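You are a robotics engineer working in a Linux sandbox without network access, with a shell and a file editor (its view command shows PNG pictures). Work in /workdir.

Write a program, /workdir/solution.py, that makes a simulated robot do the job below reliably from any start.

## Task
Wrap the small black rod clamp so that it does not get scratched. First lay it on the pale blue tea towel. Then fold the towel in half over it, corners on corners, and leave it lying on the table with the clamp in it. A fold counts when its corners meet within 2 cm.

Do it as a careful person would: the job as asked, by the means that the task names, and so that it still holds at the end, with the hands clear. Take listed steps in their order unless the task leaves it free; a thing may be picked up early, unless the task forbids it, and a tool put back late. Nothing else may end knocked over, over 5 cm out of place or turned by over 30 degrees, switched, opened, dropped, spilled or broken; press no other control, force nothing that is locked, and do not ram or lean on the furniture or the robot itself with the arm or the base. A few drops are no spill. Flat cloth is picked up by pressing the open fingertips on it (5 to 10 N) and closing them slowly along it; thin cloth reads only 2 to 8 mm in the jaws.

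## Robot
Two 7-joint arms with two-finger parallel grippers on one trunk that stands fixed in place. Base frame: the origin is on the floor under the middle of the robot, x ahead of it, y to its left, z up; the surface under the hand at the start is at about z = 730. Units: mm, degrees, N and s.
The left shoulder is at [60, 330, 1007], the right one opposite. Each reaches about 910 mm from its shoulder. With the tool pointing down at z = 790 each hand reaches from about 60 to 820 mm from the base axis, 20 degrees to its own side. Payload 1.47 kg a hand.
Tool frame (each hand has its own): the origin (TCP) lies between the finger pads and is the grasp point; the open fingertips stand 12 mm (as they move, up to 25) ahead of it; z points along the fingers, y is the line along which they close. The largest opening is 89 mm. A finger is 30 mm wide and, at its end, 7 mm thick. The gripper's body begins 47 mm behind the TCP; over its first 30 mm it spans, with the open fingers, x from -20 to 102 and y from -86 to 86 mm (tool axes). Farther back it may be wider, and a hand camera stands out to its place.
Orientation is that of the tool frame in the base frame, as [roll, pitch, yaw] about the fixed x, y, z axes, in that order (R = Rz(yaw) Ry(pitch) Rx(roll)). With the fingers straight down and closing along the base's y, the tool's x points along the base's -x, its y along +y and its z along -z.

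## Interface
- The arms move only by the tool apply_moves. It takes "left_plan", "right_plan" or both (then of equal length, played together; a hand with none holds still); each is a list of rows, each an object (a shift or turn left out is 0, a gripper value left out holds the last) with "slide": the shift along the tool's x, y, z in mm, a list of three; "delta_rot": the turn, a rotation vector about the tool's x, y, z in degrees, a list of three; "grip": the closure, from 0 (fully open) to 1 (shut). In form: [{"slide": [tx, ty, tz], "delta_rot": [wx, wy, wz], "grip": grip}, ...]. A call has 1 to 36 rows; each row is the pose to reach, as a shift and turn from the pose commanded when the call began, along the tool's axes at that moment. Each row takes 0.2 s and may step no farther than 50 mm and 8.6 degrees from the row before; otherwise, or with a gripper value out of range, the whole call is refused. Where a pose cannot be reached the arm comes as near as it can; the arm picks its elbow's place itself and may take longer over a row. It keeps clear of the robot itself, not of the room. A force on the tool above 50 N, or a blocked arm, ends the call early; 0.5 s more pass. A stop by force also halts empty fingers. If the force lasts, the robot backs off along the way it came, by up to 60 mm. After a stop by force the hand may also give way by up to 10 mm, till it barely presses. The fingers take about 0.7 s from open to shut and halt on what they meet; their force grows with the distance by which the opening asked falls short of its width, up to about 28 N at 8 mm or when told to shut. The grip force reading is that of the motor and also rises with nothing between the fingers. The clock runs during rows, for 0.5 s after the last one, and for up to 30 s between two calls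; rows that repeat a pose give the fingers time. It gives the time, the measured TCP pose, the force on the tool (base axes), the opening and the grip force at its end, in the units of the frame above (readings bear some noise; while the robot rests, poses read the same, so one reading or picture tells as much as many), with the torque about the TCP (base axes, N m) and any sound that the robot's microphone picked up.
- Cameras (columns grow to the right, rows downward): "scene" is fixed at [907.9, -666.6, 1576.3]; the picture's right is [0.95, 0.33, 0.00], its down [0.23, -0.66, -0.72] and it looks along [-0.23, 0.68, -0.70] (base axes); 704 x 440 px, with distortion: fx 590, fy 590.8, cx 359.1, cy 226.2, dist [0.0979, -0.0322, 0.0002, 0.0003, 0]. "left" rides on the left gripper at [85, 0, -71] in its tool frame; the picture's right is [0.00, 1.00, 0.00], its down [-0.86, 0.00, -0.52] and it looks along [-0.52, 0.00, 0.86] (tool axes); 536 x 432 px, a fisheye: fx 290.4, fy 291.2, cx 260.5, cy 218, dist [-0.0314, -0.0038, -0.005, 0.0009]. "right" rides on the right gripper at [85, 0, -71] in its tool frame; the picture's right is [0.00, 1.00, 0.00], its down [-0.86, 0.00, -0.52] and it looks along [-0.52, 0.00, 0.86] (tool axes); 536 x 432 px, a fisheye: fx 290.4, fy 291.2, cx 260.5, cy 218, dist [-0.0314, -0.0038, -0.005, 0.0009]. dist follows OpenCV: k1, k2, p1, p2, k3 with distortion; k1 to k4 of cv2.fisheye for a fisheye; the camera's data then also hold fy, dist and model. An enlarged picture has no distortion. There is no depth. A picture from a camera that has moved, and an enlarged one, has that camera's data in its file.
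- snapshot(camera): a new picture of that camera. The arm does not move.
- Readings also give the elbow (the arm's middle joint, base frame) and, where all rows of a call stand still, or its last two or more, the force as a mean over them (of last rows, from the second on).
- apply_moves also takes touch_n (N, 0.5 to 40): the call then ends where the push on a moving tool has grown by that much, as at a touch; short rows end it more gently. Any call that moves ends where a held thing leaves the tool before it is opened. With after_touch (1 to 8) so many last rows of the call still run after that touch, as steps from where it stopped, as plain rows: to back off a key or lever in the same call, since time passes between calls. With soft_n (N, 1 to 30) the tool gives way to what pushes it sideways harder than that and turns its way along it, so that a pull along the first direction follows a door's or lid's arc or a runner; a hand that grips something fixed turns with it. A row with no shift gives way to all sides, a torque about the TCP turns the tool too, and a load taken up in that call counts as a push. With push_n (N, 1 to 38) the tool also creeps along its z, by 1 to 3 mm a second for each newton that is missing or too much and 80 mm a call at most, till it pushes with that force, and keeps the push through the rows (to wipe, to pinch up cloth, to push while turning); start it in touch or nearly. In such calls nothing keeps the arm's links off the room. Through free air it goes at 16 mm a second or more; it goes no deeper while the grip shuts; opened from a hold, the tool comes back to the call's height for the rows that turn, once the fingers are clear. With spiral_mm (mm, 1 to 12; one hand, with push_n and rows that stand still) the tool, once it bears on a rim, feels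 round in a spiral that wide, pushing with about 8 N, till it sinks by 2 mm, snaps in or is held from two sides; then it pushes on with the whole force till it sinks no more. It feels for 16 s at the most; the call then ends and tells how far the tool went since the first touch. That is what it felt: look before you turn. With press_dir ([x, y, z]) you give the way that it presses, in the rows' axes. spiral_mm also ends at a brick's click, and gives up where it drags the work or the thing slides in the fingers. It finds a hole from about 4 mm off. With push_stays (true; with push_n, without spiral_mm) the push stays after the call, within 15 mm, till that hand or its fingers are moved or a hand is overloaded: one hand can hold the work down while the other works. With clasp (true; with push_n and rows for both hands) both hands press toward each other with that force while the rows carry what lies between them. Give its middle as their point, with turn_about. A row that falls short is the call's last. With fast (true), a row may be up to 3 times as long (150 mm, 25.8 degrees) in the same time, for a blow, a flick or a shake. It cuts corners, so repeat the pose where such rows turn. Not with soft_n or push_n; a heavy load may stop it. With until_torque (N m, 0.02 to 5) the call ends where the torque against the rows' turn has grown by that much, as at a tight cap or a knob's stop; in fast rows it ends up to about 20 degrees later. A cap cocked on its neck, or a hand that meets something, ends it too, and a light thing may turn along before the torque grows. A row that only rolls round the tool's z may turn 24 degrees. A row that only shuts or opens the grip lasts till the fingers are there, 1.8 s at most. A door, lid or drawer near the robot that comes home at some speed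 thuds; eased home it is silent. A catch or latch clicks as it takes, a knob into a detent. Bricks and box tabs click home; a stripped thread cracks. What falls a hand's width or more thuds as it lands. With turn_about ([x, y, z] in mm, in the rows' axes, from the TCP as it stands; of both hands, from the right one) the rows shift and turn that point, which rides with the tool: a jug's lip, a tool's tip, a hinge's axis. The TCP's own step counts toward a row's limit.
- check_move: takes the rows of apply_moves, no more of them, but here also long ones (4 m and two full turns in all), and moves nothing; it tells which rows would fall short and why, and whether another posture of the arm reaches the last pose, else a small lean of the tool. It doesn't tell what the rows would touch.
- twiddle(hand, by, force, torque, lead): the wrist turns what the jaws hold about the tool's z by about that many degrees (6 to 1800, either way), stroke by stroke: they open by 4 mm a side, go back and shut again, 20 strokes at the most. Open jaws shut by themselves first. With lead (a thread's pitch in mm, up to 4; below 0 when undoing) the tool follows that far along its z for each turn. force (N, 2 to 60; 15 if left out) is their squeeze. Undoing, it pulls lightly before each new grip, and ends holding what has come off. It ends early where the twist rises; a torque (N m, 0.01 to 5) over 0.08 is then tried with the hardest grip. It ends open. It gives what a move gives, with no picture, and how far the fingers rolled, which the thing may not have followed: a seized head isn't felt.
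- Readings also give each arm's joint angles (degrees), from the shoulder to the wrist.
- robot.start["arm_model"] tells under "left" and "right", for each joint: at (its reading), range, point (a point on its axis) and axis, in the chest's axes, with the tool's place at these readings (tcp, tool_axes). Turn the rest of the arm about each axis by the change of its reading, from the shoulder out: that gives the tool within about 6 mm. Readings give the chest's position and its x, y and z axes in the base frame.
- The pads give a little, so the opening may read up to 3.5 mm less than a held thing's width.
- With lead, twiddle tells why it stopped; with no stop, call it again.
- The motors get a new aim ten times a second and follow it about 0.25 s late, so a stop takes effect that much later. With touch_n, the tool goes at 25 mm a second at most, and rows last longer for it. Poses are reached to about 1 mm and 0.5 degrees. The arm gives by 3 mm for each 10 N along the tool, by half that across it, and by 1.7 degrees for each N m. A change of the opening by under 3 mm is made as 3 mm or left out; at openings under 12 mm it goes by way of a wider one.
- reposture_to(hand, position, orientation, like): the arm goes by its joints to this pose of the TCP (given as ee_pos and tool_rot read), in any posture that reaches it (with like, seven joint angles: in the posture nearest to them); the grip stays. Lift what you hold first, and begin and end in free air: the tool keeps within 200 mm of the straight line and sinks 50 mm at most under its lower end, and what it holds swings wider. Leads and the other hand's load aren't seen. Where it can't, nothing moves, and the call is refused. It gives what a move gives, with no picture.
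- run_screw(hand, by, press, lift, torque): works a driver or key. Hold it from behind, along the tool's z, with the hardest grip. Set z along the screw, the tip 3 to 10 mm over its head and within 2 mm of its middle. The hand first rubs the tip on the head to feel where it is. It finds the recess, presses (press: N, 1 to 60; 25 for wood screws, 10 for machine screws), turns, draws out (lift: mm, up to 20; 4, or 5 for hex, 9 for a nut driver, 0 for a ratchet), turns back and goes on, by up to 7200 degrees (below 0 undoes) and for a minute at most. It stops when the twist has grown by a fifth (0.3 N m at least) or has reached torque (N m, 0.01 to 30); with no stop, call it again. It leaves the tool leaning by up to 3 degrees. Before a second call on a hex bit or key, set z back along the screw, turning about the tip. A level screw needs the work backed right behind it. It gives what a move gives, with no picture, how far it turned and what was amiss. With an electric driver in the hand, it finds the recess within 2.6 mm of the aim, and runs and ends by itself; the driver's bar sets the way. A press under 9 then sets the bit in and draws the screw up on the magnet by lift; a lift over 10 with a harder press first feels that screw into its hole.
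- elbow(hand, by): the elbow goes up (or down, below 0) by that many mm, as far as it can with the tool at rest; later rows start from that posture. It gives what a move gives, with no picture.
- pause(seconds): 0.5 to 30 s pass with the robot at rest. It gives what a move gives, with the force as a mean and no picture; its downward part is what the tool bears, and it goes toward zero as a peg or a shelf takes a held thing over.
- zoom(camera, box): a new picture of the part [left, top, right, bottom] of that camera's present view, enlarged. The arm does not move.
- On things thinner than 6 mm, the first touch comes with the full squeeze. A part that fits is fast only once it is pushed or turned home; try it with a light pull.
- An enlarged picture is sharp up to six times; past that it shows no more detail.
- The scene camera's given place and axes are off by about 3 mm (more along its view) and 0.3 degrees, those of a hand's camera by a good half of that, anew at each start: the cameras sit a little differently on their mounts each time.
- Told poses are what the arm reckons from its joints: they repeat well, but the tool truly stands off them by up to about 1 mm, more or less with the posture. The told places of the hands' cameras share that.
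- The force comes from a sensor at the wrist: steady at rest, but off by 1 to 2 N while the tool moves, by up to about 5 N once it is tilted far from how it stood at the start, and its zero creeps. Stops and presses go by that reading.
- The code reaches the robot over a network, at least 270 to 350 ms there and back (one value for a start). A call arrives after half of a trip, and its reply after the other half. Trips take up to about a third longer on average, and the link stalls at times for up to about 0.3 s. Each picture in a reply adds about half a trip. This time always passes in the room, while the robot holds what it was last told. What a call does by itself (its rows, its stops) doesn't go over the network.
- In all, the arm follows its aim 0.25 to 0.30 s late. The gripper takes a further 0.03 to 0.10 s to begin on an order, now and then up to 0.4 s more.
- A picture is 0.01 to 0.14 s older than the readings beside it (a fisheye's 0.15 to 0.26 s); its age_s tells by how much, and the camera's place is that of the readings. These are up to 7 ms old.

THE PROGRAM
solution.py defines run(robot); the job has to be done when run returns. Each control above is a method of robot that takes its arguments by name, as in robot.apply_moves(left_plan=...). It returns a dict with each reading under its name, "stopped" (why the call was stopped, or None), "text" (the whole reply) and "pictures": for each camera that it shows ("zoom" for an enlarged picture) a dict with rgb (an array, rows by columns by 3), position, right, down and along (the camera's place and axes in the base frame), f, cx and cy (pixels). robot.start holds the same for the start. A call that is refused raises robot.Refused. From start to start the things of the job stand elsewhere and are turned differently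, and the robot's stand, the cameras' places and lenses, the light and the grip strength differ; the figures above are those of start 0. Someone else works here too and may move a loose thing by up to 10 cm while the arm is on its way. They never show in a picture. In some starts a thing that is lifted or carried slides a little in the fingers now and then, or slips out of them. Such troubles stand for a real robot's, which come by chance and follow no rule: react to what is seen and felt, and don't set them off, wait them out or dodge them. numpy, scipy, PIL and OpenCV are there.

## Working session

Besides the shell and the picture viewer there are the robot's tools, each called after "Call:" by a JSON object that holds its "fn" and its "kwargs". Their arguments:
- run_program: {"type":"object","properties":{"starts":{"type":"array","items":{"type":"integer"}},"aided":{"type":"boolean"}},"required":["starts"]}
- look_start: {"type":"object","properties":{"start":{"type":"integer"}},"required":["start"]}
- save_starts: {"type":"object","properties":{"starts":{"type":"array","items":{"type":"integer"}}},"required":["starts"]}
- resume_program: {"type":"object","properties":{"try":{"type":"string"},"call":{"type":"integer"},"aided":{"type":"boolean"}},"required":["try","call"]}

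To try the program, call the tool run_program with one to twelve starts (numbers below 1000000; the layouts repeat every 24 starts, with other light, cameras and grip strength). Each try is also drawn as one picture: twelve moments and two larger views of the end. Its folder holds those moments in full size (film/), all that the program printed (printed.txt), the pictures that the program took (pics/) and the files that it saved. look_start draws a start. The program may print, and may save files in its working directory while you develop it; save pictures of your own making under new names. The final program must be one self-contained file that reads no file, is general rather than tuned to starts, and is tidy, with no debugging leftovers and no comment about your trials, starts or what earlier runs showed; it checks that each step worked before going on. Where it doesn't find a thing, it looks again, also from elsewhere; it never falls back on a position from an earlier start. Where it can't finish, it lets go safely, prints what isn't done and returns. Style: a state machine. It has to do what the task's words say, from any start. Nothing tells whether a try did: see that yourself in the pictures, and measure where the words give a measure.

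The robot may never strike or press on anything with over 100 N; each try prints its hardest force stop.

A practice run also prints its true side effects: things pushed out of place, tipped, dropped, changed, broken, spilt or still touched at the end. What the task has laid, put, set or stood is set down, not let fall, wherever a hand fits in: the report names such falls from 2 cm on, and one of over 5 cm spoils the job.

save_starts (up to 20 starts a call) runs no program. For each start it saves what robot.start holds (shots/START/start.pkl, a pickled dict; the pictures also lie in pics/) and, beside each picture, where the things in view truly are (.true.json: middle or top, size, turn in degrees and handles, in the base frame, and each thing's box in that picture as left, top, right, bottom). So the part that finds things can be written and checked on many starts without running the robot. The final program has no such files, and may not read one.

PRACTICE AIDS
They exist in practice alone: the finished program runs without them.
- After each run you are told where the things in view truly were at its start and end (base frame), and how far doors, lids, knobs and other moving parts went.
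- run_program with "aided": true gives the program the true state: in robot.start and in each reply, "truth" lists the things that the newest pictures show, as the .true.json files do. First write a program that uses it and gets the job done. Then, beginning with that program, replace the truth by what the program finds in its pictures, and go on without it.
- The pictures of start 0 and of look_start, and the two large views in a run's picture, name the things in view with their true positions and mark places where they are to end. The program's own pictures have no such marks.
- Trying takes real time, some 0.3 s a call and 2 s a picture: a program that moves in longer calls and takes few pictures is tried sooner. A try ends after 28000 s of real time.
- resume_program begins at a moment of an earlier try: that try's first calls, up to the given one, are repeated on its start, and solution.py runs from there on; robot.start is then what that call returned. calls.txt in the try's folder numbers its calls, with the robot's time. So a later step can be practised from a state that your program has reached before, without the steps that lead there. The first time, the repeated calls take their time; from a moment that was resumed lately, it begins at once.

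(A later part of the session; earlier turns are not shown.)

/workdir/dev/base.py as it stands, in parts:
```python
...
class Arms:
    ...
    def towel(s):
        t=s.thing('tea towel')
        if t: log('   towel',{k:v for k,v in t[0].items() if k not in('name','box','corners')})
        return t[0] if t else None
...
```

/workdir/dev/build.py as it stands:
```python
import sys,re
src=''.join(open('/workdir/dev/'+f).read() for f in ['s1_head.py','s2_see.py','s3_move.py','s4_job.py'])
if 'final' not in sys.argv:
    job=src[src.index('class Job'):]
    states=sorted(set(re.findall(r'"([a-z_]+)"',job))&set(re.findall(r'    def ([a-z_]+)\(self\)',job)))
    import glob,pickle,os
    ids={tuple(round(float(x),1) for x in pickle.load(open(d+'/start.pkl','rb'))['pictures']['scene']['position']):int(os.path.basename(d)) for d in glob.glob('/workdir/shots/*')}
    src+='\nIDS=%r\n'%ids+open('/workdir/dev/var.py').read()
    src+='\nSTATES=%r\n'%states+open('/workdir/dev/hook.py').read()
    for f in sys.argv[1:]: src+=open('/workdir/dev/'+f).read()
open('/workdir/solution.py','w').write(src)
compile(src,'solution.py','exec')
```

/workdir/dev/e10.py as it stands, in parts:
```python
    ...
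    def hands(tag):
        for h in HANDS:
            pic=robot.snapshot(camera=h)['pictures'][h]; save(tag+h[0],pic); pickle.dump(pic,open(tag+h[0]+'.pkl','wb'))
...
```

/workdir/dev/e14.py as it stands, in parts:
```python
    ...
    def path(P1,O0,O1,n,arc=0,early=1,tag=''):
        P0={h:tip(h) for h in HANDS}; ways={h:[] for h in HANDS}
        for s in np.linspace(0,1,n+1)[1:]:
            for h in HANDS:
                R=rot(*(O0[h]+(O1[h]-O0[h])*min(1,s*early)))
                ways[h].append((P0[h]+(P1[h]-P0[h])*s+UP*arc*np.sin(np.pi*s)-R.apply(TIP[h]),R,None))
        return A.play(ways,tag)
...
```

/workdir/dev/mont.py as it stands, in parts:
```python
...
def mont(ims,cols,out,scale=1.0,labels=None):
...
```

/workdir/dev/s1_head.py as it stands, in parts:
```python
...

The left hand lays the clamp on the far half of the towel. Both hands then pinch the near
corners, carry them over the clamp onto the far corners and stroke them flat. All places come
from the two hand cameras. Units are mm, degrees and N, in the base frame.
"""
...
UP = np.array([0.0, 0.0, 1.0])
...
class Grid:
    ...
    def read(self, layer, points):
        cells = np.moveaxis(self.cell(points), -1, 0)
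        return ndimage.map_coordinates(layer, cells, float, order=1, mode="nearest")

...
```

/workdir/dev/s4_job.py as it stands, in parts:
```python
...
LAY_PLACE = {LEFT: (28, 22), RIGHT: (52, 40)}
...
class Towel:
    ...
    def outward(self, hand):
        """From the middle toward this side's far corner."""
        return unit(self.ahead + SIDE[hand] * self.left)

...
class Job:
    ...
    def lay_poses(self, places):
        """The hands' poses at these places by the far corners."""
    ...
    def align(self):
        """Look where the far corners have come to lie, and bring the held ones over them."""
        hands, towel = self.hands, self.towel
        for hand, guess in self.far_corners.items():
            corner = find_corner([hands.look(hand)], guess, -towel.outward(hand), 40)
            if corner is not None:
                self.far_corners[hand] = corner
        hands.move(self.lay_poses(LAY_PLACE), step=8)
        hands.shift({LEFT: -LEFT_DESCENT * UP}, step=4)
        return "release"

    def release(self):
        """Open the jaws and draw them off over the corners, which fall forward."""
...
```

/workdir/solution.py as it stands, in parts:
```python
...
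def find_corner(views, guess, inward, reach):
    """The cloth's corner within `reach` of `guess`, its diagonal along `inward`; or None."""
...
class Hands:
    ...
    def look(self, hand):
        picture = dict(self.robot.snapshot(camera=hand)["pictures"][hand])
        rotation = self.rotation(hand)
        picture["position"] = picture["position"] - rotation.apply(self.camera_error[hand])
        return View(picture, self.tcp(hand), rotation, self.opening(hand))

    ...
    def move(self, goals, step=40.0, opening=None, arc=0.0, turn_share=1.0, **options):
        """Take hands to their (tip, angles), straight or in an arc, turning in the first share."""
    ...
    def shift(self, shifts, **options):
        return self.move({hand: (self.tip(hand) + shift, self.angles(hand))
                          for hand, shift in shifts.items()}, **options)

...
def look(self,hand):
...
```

```bash
cd /workdir/dev && python3 - <<'E'
s=open('s4_job.py').read()
old=s[s.index("        for hand, guess in self.far_corners.items():\n            corner = find_corner([hands.look(hand)], guess, -towel.outward(hand), 40)"):s.index("        hands.move(self.lay_poses(LAY_PLACE), step=8)")]
s=s.replace(old,'''        for hand, guess in self.far_corners.items():
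            find = partial(find_corner, guess=guess, inward=-towel.outward(hand), reach=40)
            corner = find([hands.look(hand)])
            if corner is None:
                hands.shift({side: 15 * (UP - towel.ahead) for side in HANDS}, step=8)
                corner = find([hands.look(hand)])
            if corner is not None:          # or else it is taken to lie where it was drawn to
                self.far_corners[hand] = corner
''')
open('s4_job.py','w').write(s)
s=open('s1_head.py').read()
s=s.replace('''The left hand lays the clamp on the far half of the towel. Both hands then pinch the near
corners, carry them over the clamp onto the far corners and stroke them flat. All places come
from the two hand cameras. Units are mm, degrees and N, in the base frame.''','''One hand lays the clamp on the far half of the towel. Both hands then pinch the near corners,
carry them over the clamp onto the far corners and stroke them flat. All places come from the
two hand cameras. Units are mm, degrees and N, in the base frame.''')
open('s1_head.py','w').write(s)
E
python3 build.py final && cd .. && awk 'length>100' solution.py | wc -l; wc -l solution.py; grep -n "open(\|truth\|pickle\|DEV\|import " solution.py; python3 -m pyflakes solution.py 2>&1 | head; python3 - <<'E'
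import ast,re
src=open('/workdir/solution.py').read(); t=ast.parse(src)
names=[n.name for n in ast.walk(t) if isinstance(n,(ast.FunctionDef,ast.ClassDef))]+[x.id for n in ast.walk(t) if isinstance(n,ast.Assign) for y in n.targets for x in ast.walk(y) if isinstance(x,ast.Name) and x.id.isupper()]
print('used once:',[n for n in set(names) if len(re.findall(r'\b'+n+r'\b',src))<2])
for f in ast.walk(t):
    if isinstance(f,ast.FunctionDef):
        st={x.id for x in ast.walk(f) if isinstance(x,ast.Name) and isinstance(x.ctx,ast.Store)}|{a.arg for a in f.args.args}
        ld={x.id for x in ast.walk(f) if isinstance(x,ast.Name) and isinstance(x.ctx,ast.Load)}
        if st-ld-{'_','self'}: print(f.name,st-ld-{'_','self'})
E
grep -n "#" solution.py | grep -v -- "-----" | cut -c1-130 | sed 's/  */ /g'
```

```text
0
1007 solution.py
7:from collections import Counter, namedtuple
8:from functools import partial
9:from itertools import islice, product
11:import cv2
12:import numpy as np
13:from scipy import ndimage, optimize, sparse
14:from scipy.sparse.csgraph import dijkstra
15:from scipy.spatial.transform import Rotation
python3.13: No module named pyflakes
used once: []
23:TRAVEL_Z = TABLE_Z + 310 # fingertips clear of all that stands on the table
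26:FINGERTIP = np.array([0.0, 0.0, 24.0]) # ends of the nearly shut fingers, tool frame
27:MAX_STRETCH = 638.0 # shoulder to wrist, a little short of a straight arm
147: self.edges = edges / max(0.018, 5 * grain) # above 1 where the plan shows an edge
430: self.camera_error = {hand: np.zeros(3) for hand in HANDS} # tool frame
535:# Survey poses (x, y, pitch): from far apart, so that the views also tell how high things are.
540:CLAMP_PAST_FOLD = 60.0 # the clamp's place, from the towel's middle toward its far edge
541:CARRY_CLEARANCE = 34.0 # under the carried clamp: low, in case it slips
542:JAW_PLAY = 28.0 # how much wider than the clamp the jaws open
544:# The left jaws close along the diagonal and turn the corner up. The right jaws lean, close
545:# across the diagonal and bow the corner.
548:PINCH_INSET = {LEFT: 27.0, RIGHT: 30.0} # the jaws' middle, from the corner along the diagonal
550:TAKE_UP = {LEFT: (9, 3), RIGHT: (25, 2)} # how far lifting draws the far corners (back, right)
552:# Tool angles (yaw from the folding direction, pitch, roll) at each stage of the fold. The right
553:# hand rights itself by way of a sideways lean, which keeps its wrist from flipping over.
560:# The fingertips' places (short of the far edge, above the cloth) at the end of the fold: first
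561:# to see the far corners, then to let the held corners fall forward onto them.
564:LAY_SPREAD = 14.0 # how much further apart the hands are there: the edge stays taut
565:LAY_OFFSET = 7.0 # how far their middle is right of the towel's
566:LEFT_DESCENT = 12.0 # the left hand comes down by this before it opens
567:LEFT_FLAP = 38.5 # how far beyond its fingertips the left corner comes to lie
569:CREASE_INSET = 35.0 # where the pinch leaves a crease, from the corner along the diagonal
570:NEAT_GAP, ALLOWED_GAP = 13.0, 20.0 # between two corners that are to meet
622: TRIES = 12 # visits to one state before the job is given up
623: SEARCHES = 3 # surveys in a row that find nothing to go on with
624: SMOOTHINGS = 3 # passes over the corners of one fold
631: self.span = 0.0 # between the hands at the pinch
632: self.fold_start = {} # the fingertips' places when the fold began
633: self.far_corners = {} # of the lower layer
634: self.to_smooth = {} # top corners, where they would be if they lay flat
680: aside = 40 * heading(135 * self.searches) if self.searches else 0 # new viewpoints
854: follow = towel.inward(hand) / 2 * (hand == LEFT) # keeps the inner finger still
923: if corner is not None: # or else it is taken to lie where it was drawn to
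934: follow = {LEFT: hands.rotation(LEFT).apply([0, 0.5, 0]), RIGHT: 0} # off the cloth below
954: if hand == RIGHT and not self.smoothings: # only bowed, not creased
993: if below is None or flat_distance(below, top) < 7: # hidden under the top one
```

Call:
{"fn": "run_program", "kwargs": {"starts": [48,49,50,51,52,53,54,55,56,57,58,59], "aided": false}}

```text
start 48: the program ran to its end; ended at 192 s after 95 calls; force stops 0; side effects: none; picture: runs/081_start48/film.png
truly, at the start (base frame, mm): rod clamp middle [397.0, -37.0, 742.0], turned -14.0 degrees; tea towel middle [599.0, -51.0, 731.0], its own corners [[728.0, 129.0, 731.0], [430.0, 79.0, 731.0], [475.0, -222.0, 731.0], [773.0, -171.0, 731.0]], 100% lying open; tea table top top [715.0, 300.0, 730.0], turned -90.0 degrees; mug middle [443.0, 330.0, 777.0], turned -140.0 degrees; mug middle [623.0, 400.0, 777.0], turned -100.0 degrees; flask cup middle [900.0, 400.0, 962.0], turned -90.0 degrees; vacuum flask middle [900.0, 400.0, 856.0], turned -90.0 degrees; mug middle [473.0, 500.0, 777.0], turned 180.0 degrees
truly, at the end (base frame, mm): rod clamp middle [568.0, -44.0, 743.0], turned -85.0 degrees; tea towel middle [586.0, -48.0, 736.0], its own corners [[637.0, 107.0, 731.0], [633.0, 103.0, 734.0], [672.0, -180.0, 732.0], [671.0, -187.0, 731.0]], 51% lying open; tea table top top [715.0, 300.0, 730.0], turned -90.0 degrees; mug middle [443.0, 330.0, 777.0], turned -140.0 degrees; mug middle [623.0, 400.0, 777.0], turned -100.0 degrees; vacuum flask middle [900.0, 400.0, 856.0], turned -90.0 degrees; flask cup middle [900.0, 400.0, 962.0], turned -90.0 degrees; mug middle [473.0, 500.0, 777.0], turned 180.0 degrees
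truly, parts that move: kettle switch turns from 0 (shut) to 14 (open) degrees: 0 at the start, 0 to 0 on the way, 0 at the end; kettle lid turns from 0 (shut) to 82 (open) degrees: -0 at the start, -0 to -0 on the way, -0 at the end
The corners meet within 8 mm (left) and 8 mm (right).
The clamp is wrapped.

start 49: the program ran to its end; ended at 184 s after 95 calls; force stops 0; side effects: none; picture: runs/081_start49/film.png
truly, at the start (base frame, mm): rod clamp middle [620.0, 289.0, 742.0], turned 91.0 degrees; tea towel middle [599.0, -101.0, 731.0], its own corners [[728.0, 79.0, 731.0], [430.0, 29.0, 731.0], [475.0, -272.0, 731.0], [773.0, -221.0, 731.0]], 100% lying open; tea table top top [715.0, 250.0, 730.0], turned -90.0 degrees; mug middle [520.0, 400.0, 777.0], turned -140.0 degrees; mug middle [700.0, 470.0, 777.0], turned -100.0 degrees; flask cup middle [900.0, 350.0, 962.0], turned -90.0 degrees; vacuum flask middle [900.0, 350.0, 856.0], turned -90.0 degrees; mug middle [550.0, 570.0, 777.0], turned 180.0 degrees
truly, at the end (base frame, mm): rod clamp middle [569.0, -98.0, 743.0], turned 96.0 degrees; tea towel middle [585.0, -100.0, 735.0], its own corners [[639.0, 57.0, 731.0], [639.0, 50.0, 733.0], [670.0, -230.0, 732.0], [670.0, -238.0, 731.0]], 51% lying open; tea table top top [715.0, 250.0, 730.0], turned -90.0 degrees; mug middle [520.0, 400.0, 777.0], turned -140.0 degrees; vacuum flask middle [900.0, 350.0, 856.0], turned -90.0 degrees; flask cup middle [900.0, 350.0, 962.0], turned -90.0 degrees
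truly, parts that move: kettle lid turns from 0 (shut) to 82 (open) degrees: -0 at the start, -0 to -0 on the way, -0 at the end; kettle switch turns from 0 (shut) to 14 (open) degrees: 0 at the start, 0 to 0 on the way, 0 at the end
The corners meet within 6 mm (left) and 8 mm (right).
The clamp is wrapped.

start 50: the program ran to its end; ended at 183 s after 95 calls; force stops 0; side effects: none; picture: runs/081_start50/film.png
truly, at the start (base frame, mm): rod clamp middle [347.0, 319.0, 742.0], turned 28.0 degrees; tea towel middle [549.0, -51.0, 731.0], its own corners [[678.0, 129.0, 731.0], [380.0, 79.0, 731.0], [425.0, -222.0, 731.0], [723.0, -171.0, 731.0]], 100% lying open; tea table top top [665.0, 300.0, 730.0], turned -90.0 degrees; mug middle [470.0, 369.0, 777.0], turned -140.0 degrees; mug middle [650.0, 439.0, 777.0], turned -100.0 degrees; mug middle [500.0, 539.0, 777.0], turned 180.0 degrees
truly, at the end (base frame, mm): tea towel middle [578.0, -51.0, 735.0], its own corners [[638.0, 101.0, 731.0], [635.0, 96.0, 733.0], [658.0, -184.0, 732.0], [658.0, -192.0, 731.0]], 51% lying open; tea table top top [665.0, 300.0, 730.0], turned -90.0 degrees; mug middle [470.0, 369.0, 777.0], turned -140.0 degrees; mug middle [650.0, 439.0, 777.0], turned -100.0 degrees; vacuum flask middle [850.0, 400.0, 856.0], turned -90.0 degrees; flask cup middle [850.0, 400.0, 962.0], turned -90.0 degrees
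truly, parts that move: kettle lid turns from 0 (shut) to 82 (open) degrees: -0 at the start, -0 to -0 on the way, -0 at the end; kettle switch turns from 0 (shut) to 14 (open) degrees: 0 at the start, 0 to 0 on the way, 0 at the end
The corners meet within 9 mm (left) and 9 mm (right).
The clamp is wrapped.

start 51: the program ran to its end; ended at 195 s after 95 calls; force stops 0; side effects: none; picture: runs/081_start51/film.png
truly, at the start (base frame, mm): rod clamp middle [763.0, 228.0, 742.0], turned 135.0 degrees; tea towel middle [649.0, -1.0, 731.0], its own corners [[778.0, 179.0, 731.0], [480.0, 129.0, 731.0], [525.0, -171.0, 731.0], [823.0, -121.0, 731.0]], 100% lying open; tea table top top [765.0, 350.0, 730.0], turned -90.0 degrees; mug middle [506.0, 380.0, 777.0], turned -140.0 degrees; mug middle [536.0, 550.0, 777.0], turned 180.0 degrees; mug middle [686.0, 450.0, 777.0], turned -100.0 degrees
truly, at the end (base frame, mm): rod clamp middle [569.0, 0.0, 743.0], turned 97.0 degrees; tea towel middle [582.0, -9.0, 735.0], its own corners [[631.0, 145.0, 731.0], [630.0, 139.0, 740.0], [674.0, -135.0, 731.0], [666.0, -147.0, 731.0]], 51% lying open; tea table top top [765.0, 350.0, 730.0], turned -90.0 degrees; mug middle [506.0, 380.0, 777.0], turned -140.0 degrees; mug middle [686.0, 450.0, 777.0], turned -100.0 degrees; mug middle [536.0, 550.0, 777.0], turned 180.0 degrees
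truly, parts that move: kettle lid turns from 0 (shut) to 82 (open) degrees: -0 at the start, -0 to -0 on the way, -0 at the end; kettle switch turns from 0 (shut) to 14 (open) degrees: 0 at the start, 0 to 0 on the way, 0 at the end
The corners meet within 13 mm (left) and 15 mm (right).
The clamp is wrapped.

start 52: the program ran to its end; ended at 250 s after 140 calls; force stops 0; side effects: none; picture: runs/081_start52/film.png
truly, at the start (base frame, mm): rod clamp middle [352.0, 212.0, 742.0], turned 81.0 degrees; tea towel middle [549.0, -101.0, 731.0], its own corners [[678.0, 79.0, 731.0], [380.0, 29.0, 731.0], [425.0, -272.0, 731.0], [723.0, -221.0, 731.0]], 100% lying open; tea table top top [665.0, 250.0, 730.0], turned -90.0 degrees; mug middle [525.0, 280.0, 777.0], turned -140.0 degrees; mug middle [556.0, 450.0, 777.0], turned 180.0 degrees; mug middle [706.0, 350.0, 777.0], turned -100.0 degrees; flask cup middle [850.0, 350.0, 962.0], turned -90.0 degrees; vacuum flask middle [850.0, 350.0, 856.0], turned -90.0 degrees
truly, at the end (base frame, mm): tea towel middle [573.0, -96.0, 736.0], its own corners [[624.0, 63.0, 731.0], [630.0, 47.0, 731.0], [654.0, -235.0, 731.0], [659.0, -230.0, 731.0]], 50% lying open; tea table top top [665.0, 250.0, 730.0], turned -90.0 degrees; mug middle [525.0, 280.0, 777.0], turned -140.0 degrees; mug middle [706.0, 350.0, 777.0], turned -100.0 degrees; vacuum flask middle [850.0, 350.0, 856.0], turned -90.0 degrees; flask cup middle [850.0, 350.0, 962.0], turned -90.0 degrees; mug middle [556.0, 450.0, 777.0], turned 180.0 degrees
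truly, parts that move: kettle lid turns from 0 (shut) to 82 (open) degrees: -0 at the start, -0 to -0 on the way, -0 at the end; kettle switch turns from 0 (shut) to 14 (open) degrees: 0 at the start, 0 to 0 on the way, 0 at the end
lay_down: a hand lost its hold
lay_down: a hand lost its hold
The corners meet within 4 mm (left) and 8 mm (right).
The clamp is wrapped.

start 53: the program ran to its end; ended at 224 s after 123 calls; force stops 0; side effects: none; picture: runs/081_start53/film.png
truly, at the start (base frame, mm): rod clamp middle [700.0, 269.0, 742.0], turned -41.0 degrees; tea towel middle [599.0, -1.0, 731.0], its own corners [[728.0, 179.0, 731.0], [430.0, 129.0, 731.0], [475.0, -171.0, 731.0], [773.0, -121.0, 731.0]], 100% lying open; tea table top top [715.0, 350.0, 730.0], turned -90.0 degrees; mug middle [602.0, 380.0, 777.0], turned -140.0 degrees; mug middle [632.0, 550.0, 777.0], turned 180.0 degrees; mug middle [782.0, 450.0, 777.0], turned -100.0 degrees
truly, at the end (base frame, mm): tea towel middle [582.0, -4.0, 735.0], its own corners [[630.0, 151.0, 731.0], [630.0, 148.0, 734.0], [661.0, -125.0, 731.0], [656.0, -134.0, 731.0]], 50% lying open; tea table top top [715.0, 350.0, 730.0], turned -90.0 degrees; mug middle [602.0, 380.0, 777.0], turned -140.0 degrees; mug middle [782.0, 450.0, 777.0], turned -100.0 degrees; mug middle [632.0, 550.0, 777.0], turned 180.0 degrees; flask cup middle [900.0, 450.0, 962.0], turned -90.0 degrees; vacuum flask middle [900.0, 450.0, 856.0], turned -90.0 degrees
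truly, parts that move: kettle switch turns from 0 (shut) to 14 (open) degrees: 0 at the start, 0 to 0 on the way, 0 at the end; kettle lid turns from 0 (shut) to 82 (open) degrees: -0 at the start, -0 to -0 on the way, -0 at the end
The corners meet within 11 mm (left) and 10 mm (right).
The clamp is wrapped.

start 54: the program ran to its end; ended at 173 s after 95 calls; force stops 0; side effects: none; picture: runs/081_start54/film.png
truly, at the start (base frame, mm): rod clamp middle [436.0, 205.0, 742.0], turned 155.0 degrees; tea towel middle [549.0, -1.0, 731.0], its own corners [[678.0, 179.0, 731.0], [380.0, 129.0, 731.0], [425.0, -172.0, 731.0], [723.0, -121.0, 731.0]], 100% lying open; tea table top top [665.0, 350.0, 730.0], turned -90.0 degrees; mug middle [569.0, 380.0, 777.0], turned -140.0 degrees; mug middle [599.0, 550.0, 777.0], turned 180.0 degrees; mug middle [749.0, 450.0, 777.0], turned -100.0 degrees; flask cup middle [850.0, 450.0, 962.0], turned -90.0 degrees; vacuum flask middle [850.0, 450.0, 856.0], turned -90.0 degrees
truly, at the end (base frame, mm): rod clamp middle [562.0, 4.0, 743.0], turned 96.0 degrees; tea towel middle [578.0, 4.0, 736.0], its own corners [[631.0, 156.0, 731.0], [627.0, 155.0, 733.0], [657.0, -134.0, 733.0], [657.0, -138.0, 731.0]], 50% lying open; tea table top top [665.0, 350.0, 730.0], turned -90.0 degrees; mug middle [569.0, 380.0, 777.0], turned -140.0 degrees; mug middle [749.0, 450.0, 777.0], turned -100.0 degrees; vacuum flask middle [850.0, 450.0, 856.0], turned -90.0 degrees; flask cup middle [850.0, 450.0, 962.0], turned -90.0 degrees; mug middle [599.0, 550.0, 777.0], turned 180.0 degrees
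truly, parts that move: kettle lid turns from 0 (shut) to 82 (open) degrees: -0 at the start, -0 to -0 on the way, -0 at the end; kettle switch turns from 0 (shut) to 14 (open) degrees: 0 at the start, 0 to 0 on the way, 0 at the end; water cooler cold paddle turns from 0 (shut) to 22 (open) degrees: -0 at the start, -0 to -0 on the way, -0 at the end
The corners meet within 10 mm (left) and 8 mm (right).
The clamp is wrapped.

start 55: the program ran to its end; ended at 183 s after 95 calls; force stops 0; side effects: none; picture: runs/081_start55/film.png
truly, at the start (base frame, mm): rod clamp middle [550.0, 234.0, 742.0], turned -143.0 degrees; tea towel middle [649.0, -1.0, 731.0], its own corners [[778.0, 179.0, 731.0], [480.0, 129.0, 731.0], [525.0, -172.0, 731.0], [823.0, -121.0, 731.0]], 100% lying open; tea table top top [765.0, 350.0, 730.0], turned -90.0 degrees; mug middle [640.0, 380.0, 777.0], turned -140.0 degrees
truly, at the end (base frame, mm): rod clamp middle [563.0, -7.0, 743.0], turned 97.0 degrees; tea towel middle [583.0, -10.0, 735.0], its own corners [[631.0, 143.0, 731.0], [629.0, 142.0, 733.0], [676.0, -136.0, 731.0], [665.0, -150.0, 731.0]], 51% lying open; tea table top top [765.0, 350.0, 730.0], turned -90.0 degrees; mug middle [640.0, 380.0, 777.0], turned -140.0 degrees; mug middle [820.0, 450.0, 777.0], turned -100.0 degrees; mug middle [670.0, 550.0, 777.0], turned 180.0 degrees
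truly, parts that move: kettle lid turns from 0 (shut) to 82 (open) degrees: -0 at the start, -0 to -0 on the way, -0 at the end; kettle switch turns from 0 (shut) to 14 (open) degrees: 0 at the start, 0 to 0 on the way, 0 at the end
The corners meet within 10 mm (left) and 12 mm (right).
The clamp is wrapped.

start 56: the program ran to its end; ended at 178 s after 95 calls; force stops 0; side effects: none; picture: runs/081_start56/film.png
truly, at the start (base frame, mm): rod clamp middle [372.0, 387.0, 742.0], turned -91.0 degrees; tea towel middle [599.0, -1.0, 731.0], its own corners [[728.0, 179.0, 731.0], [430.0, 129.0, 731.0], [475.0, -172.0, 731.0], [773.0, -121.0, 731.0]], 100% lying open; tea table top top [715.0, 350.0, 730.0], turned -90.0 degrees; mug middle [520.0, 421.0, 777.0], turned -140.0 degrees; mug middle [700.0, 491.0, 777.0], turned -100.0 degrees; mug middle [550.0, 591.0, 777.0], turned 180.0 degrees
truly, at the end (base frame, mm): tea towel middle [586.0, -3.0, 735.0], its own corners [[637.0, 152.0, 731.0], [640.0, 148.0, 732.0], [672.0, -130.0, 731.0], [670.0, -142.0, 731.0]], 50% lying open; tea table top top [715.0, 350.0, 730.0], turned -90.0 degrees; mug middle [520.0, 421.0, 777.0], turned -140.0 degrees; mug middle [700.0, 491.0, 777.0], turned -100.0 degrees; flask cup middle [900.0, 450.0, 962.0], turned -90.0 degrees; vacuum flask middle [900.0, 450.0, 856.0], turned -90.0 degrees
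truly, parts that move: kettle switch turns from 0 (shut) to 14 (open) degrees: 0 at the start, 0 to 0 on the way, 0 at the end; kettle lid turns from 0 (shut) to 82 (open) degrees: -0 at the start, -0 to -0 on the way, -0 at the end
The corners meet within 10 mm (left) and 10 mm (right).
The clamp is wrapped.

start 57: the program ran to its end; ended at 195 s after 103 calls; force stops 0; side effects: none; picture: runs/081_start57/film.png
truly, at the start (base frame, mm): rod clamp middle [477.0, 218.0, 742.0], turned -4.0 degrees; tea towel middle [599.0, -1.0, 731.0], its own corners [[728.0, 179.0, 731.0], [430.0, 129.0, 731.0], [475.0, -172.0, 731.0], [773.0, -121.0, 731.0]], 100% lying open; tea table top top [715.0, 350.0, 730.0], turned -90.0 degrees; mug middle [553.0, 380.0, 777.0], turned -140.0 degrees; mug middle [583.0, 550.0, 777.0], turned 180.0 degrees; mug middle [733.0, 450.0, 777.0], turned -100.0 degrees; flask cup middle [900.0, 450.0, 962.0], turned -90.0 degrees
truly, at the end (base frame, mm): rod clamp middle [563.0, 3.0, 743.0], turned -81.0 degrees; tea towel middle [579.0, -3.0, 735.0], its own corners [[627.0, 154.0, 731.0], [631.0, 146.0, 734.0], [668.0, -134.0, 731.0], [665.0, -139.0, 731.0]], 51% lying open; tea table top top [715.0, 350.0, 730.0], turned -90.0 degrees; mug middle [553.0, 380.0, 777.0], turned -140.0 degrees; mug middle [733.0, 450.0, 777.0], turned -100.0 degrees; mug middle [583.0, 550.0, 777.0], turned 180.0 degrees; vacuum flask middle [900.0, 450.0, 856.0], turned -90.0 degrees; flask cup middle [900.0, 450.0, 962.0], turned -90.0 degrees
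truly, parts that move: kettle switch turns from 0 (shut) to 14 (open) degrees: 0 at the start, 0 to 0 on the way, 0 at the end; kettle lid turns from 0 (shut) to 82 (open) degrees: -0 at the start, -0 to -0 on the way, -0 at the end
The corners meet within 6 mm (left) and 6 mm (right).
The clamp is wrapped.

start 58: the program ran to its end; ended at 188 s after 95 calls; force stops 0; side effects: none; picture: runs/081_start58/film.png
truly, at the start (base frame, mm): rod clamp middle [576.0, 151.0, 742.0], turned -166.0 degrees; tea towel middle [649.0, -101.0, 731.0], its own corners [[778.0, 79.0, 731.0], [480.0, 29.0, 731.0], [525.0, -272.0, 731.0], [823.0, -221.0, 731.0]], 100% lying open; tea table top top [765.0, 250.0, 730.0], turned -90.0 degrees; mug middle [633.0, 350.0, 777.0], turned -100.0 degrees; mug middle [453.0, 280.0, 777.0], turned -140.0 degrees; mug middle [483.0, 450.0, 777.0], turned 180.0 degrees; flask cup middle [950.0, 350.0, 962.0], turned -90.0 degrees; vacuum flask middle [950.0, 350.0, 856.0], turned -90.0 degrees
truly, at the end (base frame, mm): rod clamp middle [570.0, -102.0, 743.0], turned 98.0 degrees; tea towel middle [589.0, -107.0, 736.0], its own corners [[635.0, 44.0, 731.0], [634.0, 48.0, 732.0], [681.0, -236.0, 731.0], [670.0, -247.0, 731.0]], 52% lying open; tea table top top [765.0, 250.0, 730.0], turned -90.0 degrees; mug middle [453.0, 280.0, 777.0], turned -140.0 degrees; mug middle [633.0, 350.0, 777.0], turned -100.0 degrees; mug middle [483.0, 450.0, 777.0], turned 180.0 degrees
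truly, parts that move: kettle lid turns from 0 (shut) to 82 (open) degrees: -0 at the start, -0 to -0 on the way, -0 at the end; kettle switch turns from 0 (shut) to 14 (open) degrees: 0 at the start, 0 to 0 on the way, 0 at the end
The corners meet within 6 mm (left) and 17 mm (right).
The clamp is wrapped.

start 59: the program ran to its end; ended at 178 s after 95 calls; force stops 0; side effects: none; picture: runs/081_start59/film.png
truly, at the start (base frame, mm): rod clamp middle [455.0, 461.0, 742.0], turned 152.0 degrees; tea towel middle [649.0, -51.0, 731.0], its own corners [[778.0, 129.0, 731.0], [480.0, 79.0, 731.0], [525.0, -222.0, 731.0], [823.0, -171.0, 731.0]], 100% lying open; tea table top top [765.0, 300.0, 730.0], turned -90.0 degrees; mug middle [570.0, 419.0, 777.0], turned -140.0 degrees; mug middle [750.0, 489.0, 777.0], turned -100.0 degrees; mug middle [600.0, 590.0, 777.0], turned 180.0 degrees; flask cup middle [950.0, 400.0, 962.0], turned -90.0 degrees; vacuum flask middle [950.0, 400.0, 856.0], turned -90.0 degrees
truly, at the end (base frame, mm): rod clamp middle [565.0, -60.0, 743.0], turned 97.0 degrees; tea towel middle [584.0, -65.0, 735.0], its own corners [[637.0, 92.0, 731.0], [642.0, 81.0, 733.0], [668.0, -198.0, 733.0], [669.0, -202.0, 731.0]], 52% lying open; tea table top top [765.0, 300.0, 730.0], turned -90.0 degrees; mug middle [570.0, 419.0, 777.0], turned -140.0 degrees
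truly, parts that move: kettle lid turns from 0 (shut) to 82 (open) degrees: -0 at the start, -0 to -0 on the way, -0 at the end; kettle switch turns from 0 (shut) to 14 (open) degrees: 0 at the start, 0 to 0 on the way, 0 at the end
The corners meet within 6 mm (left) and 5 mm (right).
The clamp is wrapped.
```

```bash
cd /workdir/runs && ls 081_start52 081_start52/film; ls 081_start52/pics | grep png | tr '\n' ' '; cp ../solution.py ../dev/final_081.py
```

```text
081_start52:
calls.txt
film
film.png
pics
printed.txt
solution.py

081_start52/film:
00_0s.png
01_20s.png
02_46s.png
03_59s.png
04_76s.png
05_94s.png
06_113s.png
07_138s.png
08_164s.png
09_188s.png
10_220s.png
11_250s.png
000_left.png 000_right.png 000_scene.png 005_left.png 006_right.png 009_left.png 010_right.png 012_left.png 015_left.png 016_right.png 018_left.png 021_left.png 023_left.png 034_left.png 036_left.png 040_left.png 043_left.png 046_left.png 053_left.png 057_left.png 059_left.png 068_left.png 072_left.png 074_left.png 091_left.png 093_right.png 095_left.png 096_right.png 099_left.png 100_right.png 103_left.png 104_right.png 120_left.png 121_right.png 145_left.png 146_right.png 148_left.png 149_right.png 161_left.png 162_right.png 164_left.png 165_right.png 
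```

View /workdir/runs/081_start52/film.png

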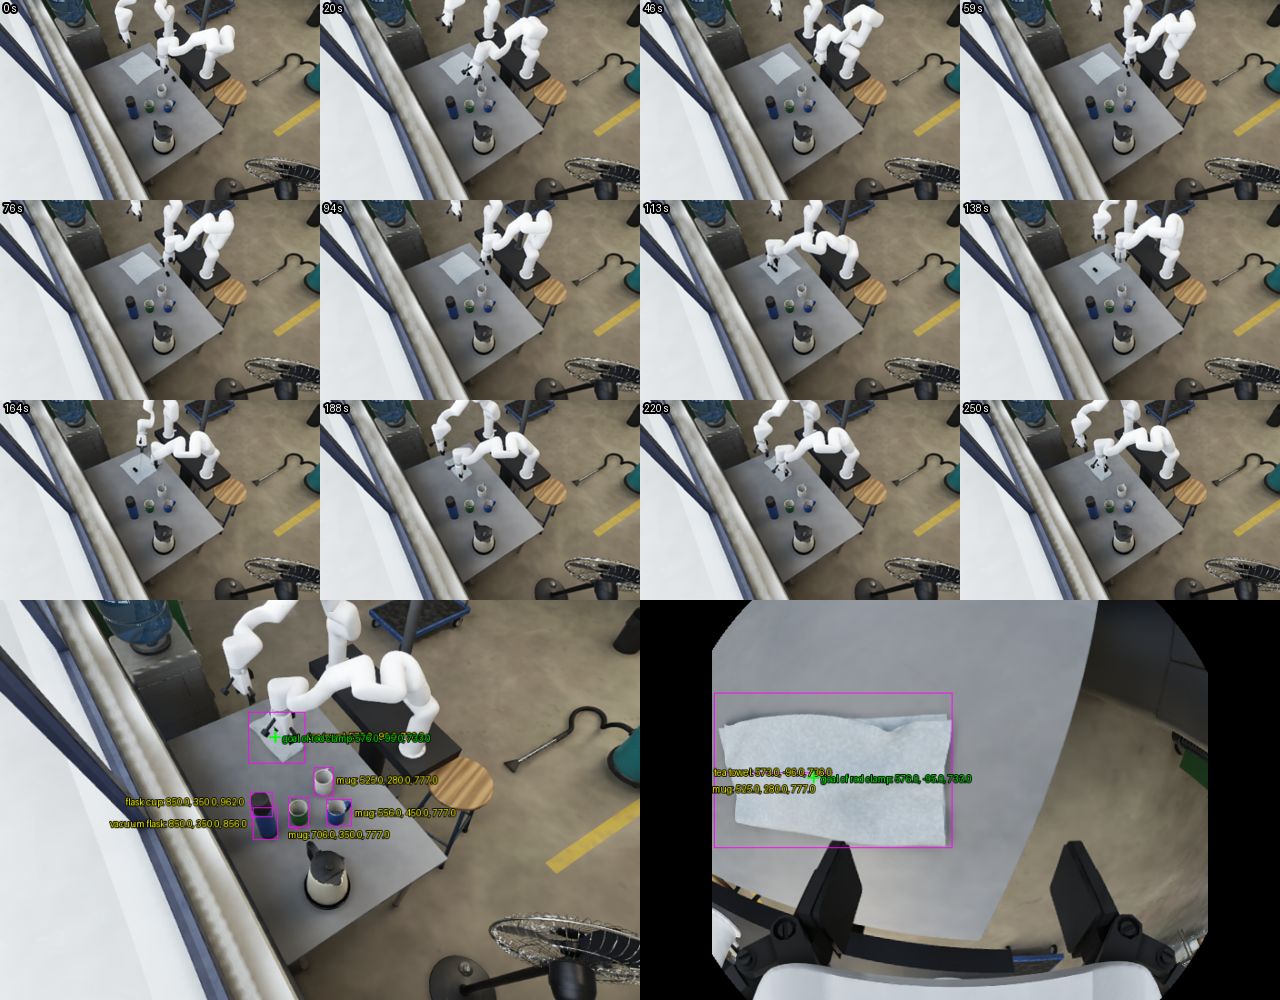

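```bash
cd /workdir && cmp solution.py dev/final_081.py && echo same && for k in 50 52 53 56; do echo "== $k"; ls runs/081_start$k; ls runs/081_start$k/film | tail -3; ls runs/081_start$k/pics | grep png | tail -4; tail -12 runs/081_start$k/printed.txt; done; cat dev/mont.py
```

```text
same
== 50
calls.txt
film
film.png
pics
printed.txt
solution.py
09_144s.png
10_173s.png
11_183s.png
110_left.png
111_right.png
113_left.png
114_right.png
The corners meet within 9 mm (left) and 9 mm (right).
The clamp is wrapped.
== 52
calls.txt
film
film.png
pics
printed.txt
solution.py
09_188s.png
10_220s.png
11_250s.png
161_left.png
162_right.png
164_left.png
165_right.png
lay_down: a hand lost its hold
lay_down: a hand lost its hold
The corners meet within 4 mm (left) and 8 mm (right).
The clamp is wrapped.
== 53
calls.txt
film
film.png
pics
printed.txt
solution.py
09_179s.png
10_202s.png
11_224s.png
142_left.png
143_right.png
145_left.png
146_right.png
The corners meet within 11 mm (left) and 10 mm (right).
The clamp is wrapped.
== 56
calls.txt
film
film.png
pics
printed.txt
solution.py
09_147s.png
10_165s.png
11_178s.png
109_left.png
110_right.png
112_left.png
113_right.png
The corners meet within 10 mm (left) and 10 mm (right).
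The clamp is wrapped.
import sys,cv2,numpy as np
def mont(ims,cols,out,scale=1.0,labels=None):
    h=max(i.shape[0] for i in ims); w=max(i.shape[1] for i in ims)
    rows=(len(ims)+cols-1)//cols
    M=np.zeros((rows*h,cols*w,3),np.uint8)
    for k,i in enumerate(ims):
        i=i.copy()
        if labels: cv2.putText(i,str(labels[k]),(5,25),0,0.8,(0,255,255),2)
        M[(k//cols)*h:(k//cols)*h+i.shape[0],(k%cols)*w:(k%cols)*w+i.shape[1]]=i
    if scale!=1: M=cv2.resize(M,None,fx=scale,fy=scale,interpolation=cv2.INTER_AREA)
    cv2.imwrite(out,M)
```

```bash
cd /workdir && python3 -c "
import sys,glob,cv2
sys.path.insert(0,'dev')
from mont import mont
ims=[];lb=[]
for k in (50,52,53,56):
    d=f'runs/081_start{k}'
    ims.append(cv2.imread(sorted(glob.glob(d+'/film/*.png'))[-1]));lb.append(f'{k} film')
    for s in ('left','right'):
        ims.append(cv2.imread(sorted(glob.glob(d+f'/pics/*_{s}.png'))[-1]));lb.append(f'{k} {s}')
print([i.shape for i in ims])
mont(ims,3,'v/a.png',0.8,lb)
"
```

```text
[(400, 640, 3), (432, 536, 3), (432, 536, 3), (400, 640, 3), (432, 536, 3), (432, 536, 3), (400, 640, 3), (432, 536, 3), (432, 536, 3), (400, 640, 3), (432, 536, 3), (432, 536, 3)]
```

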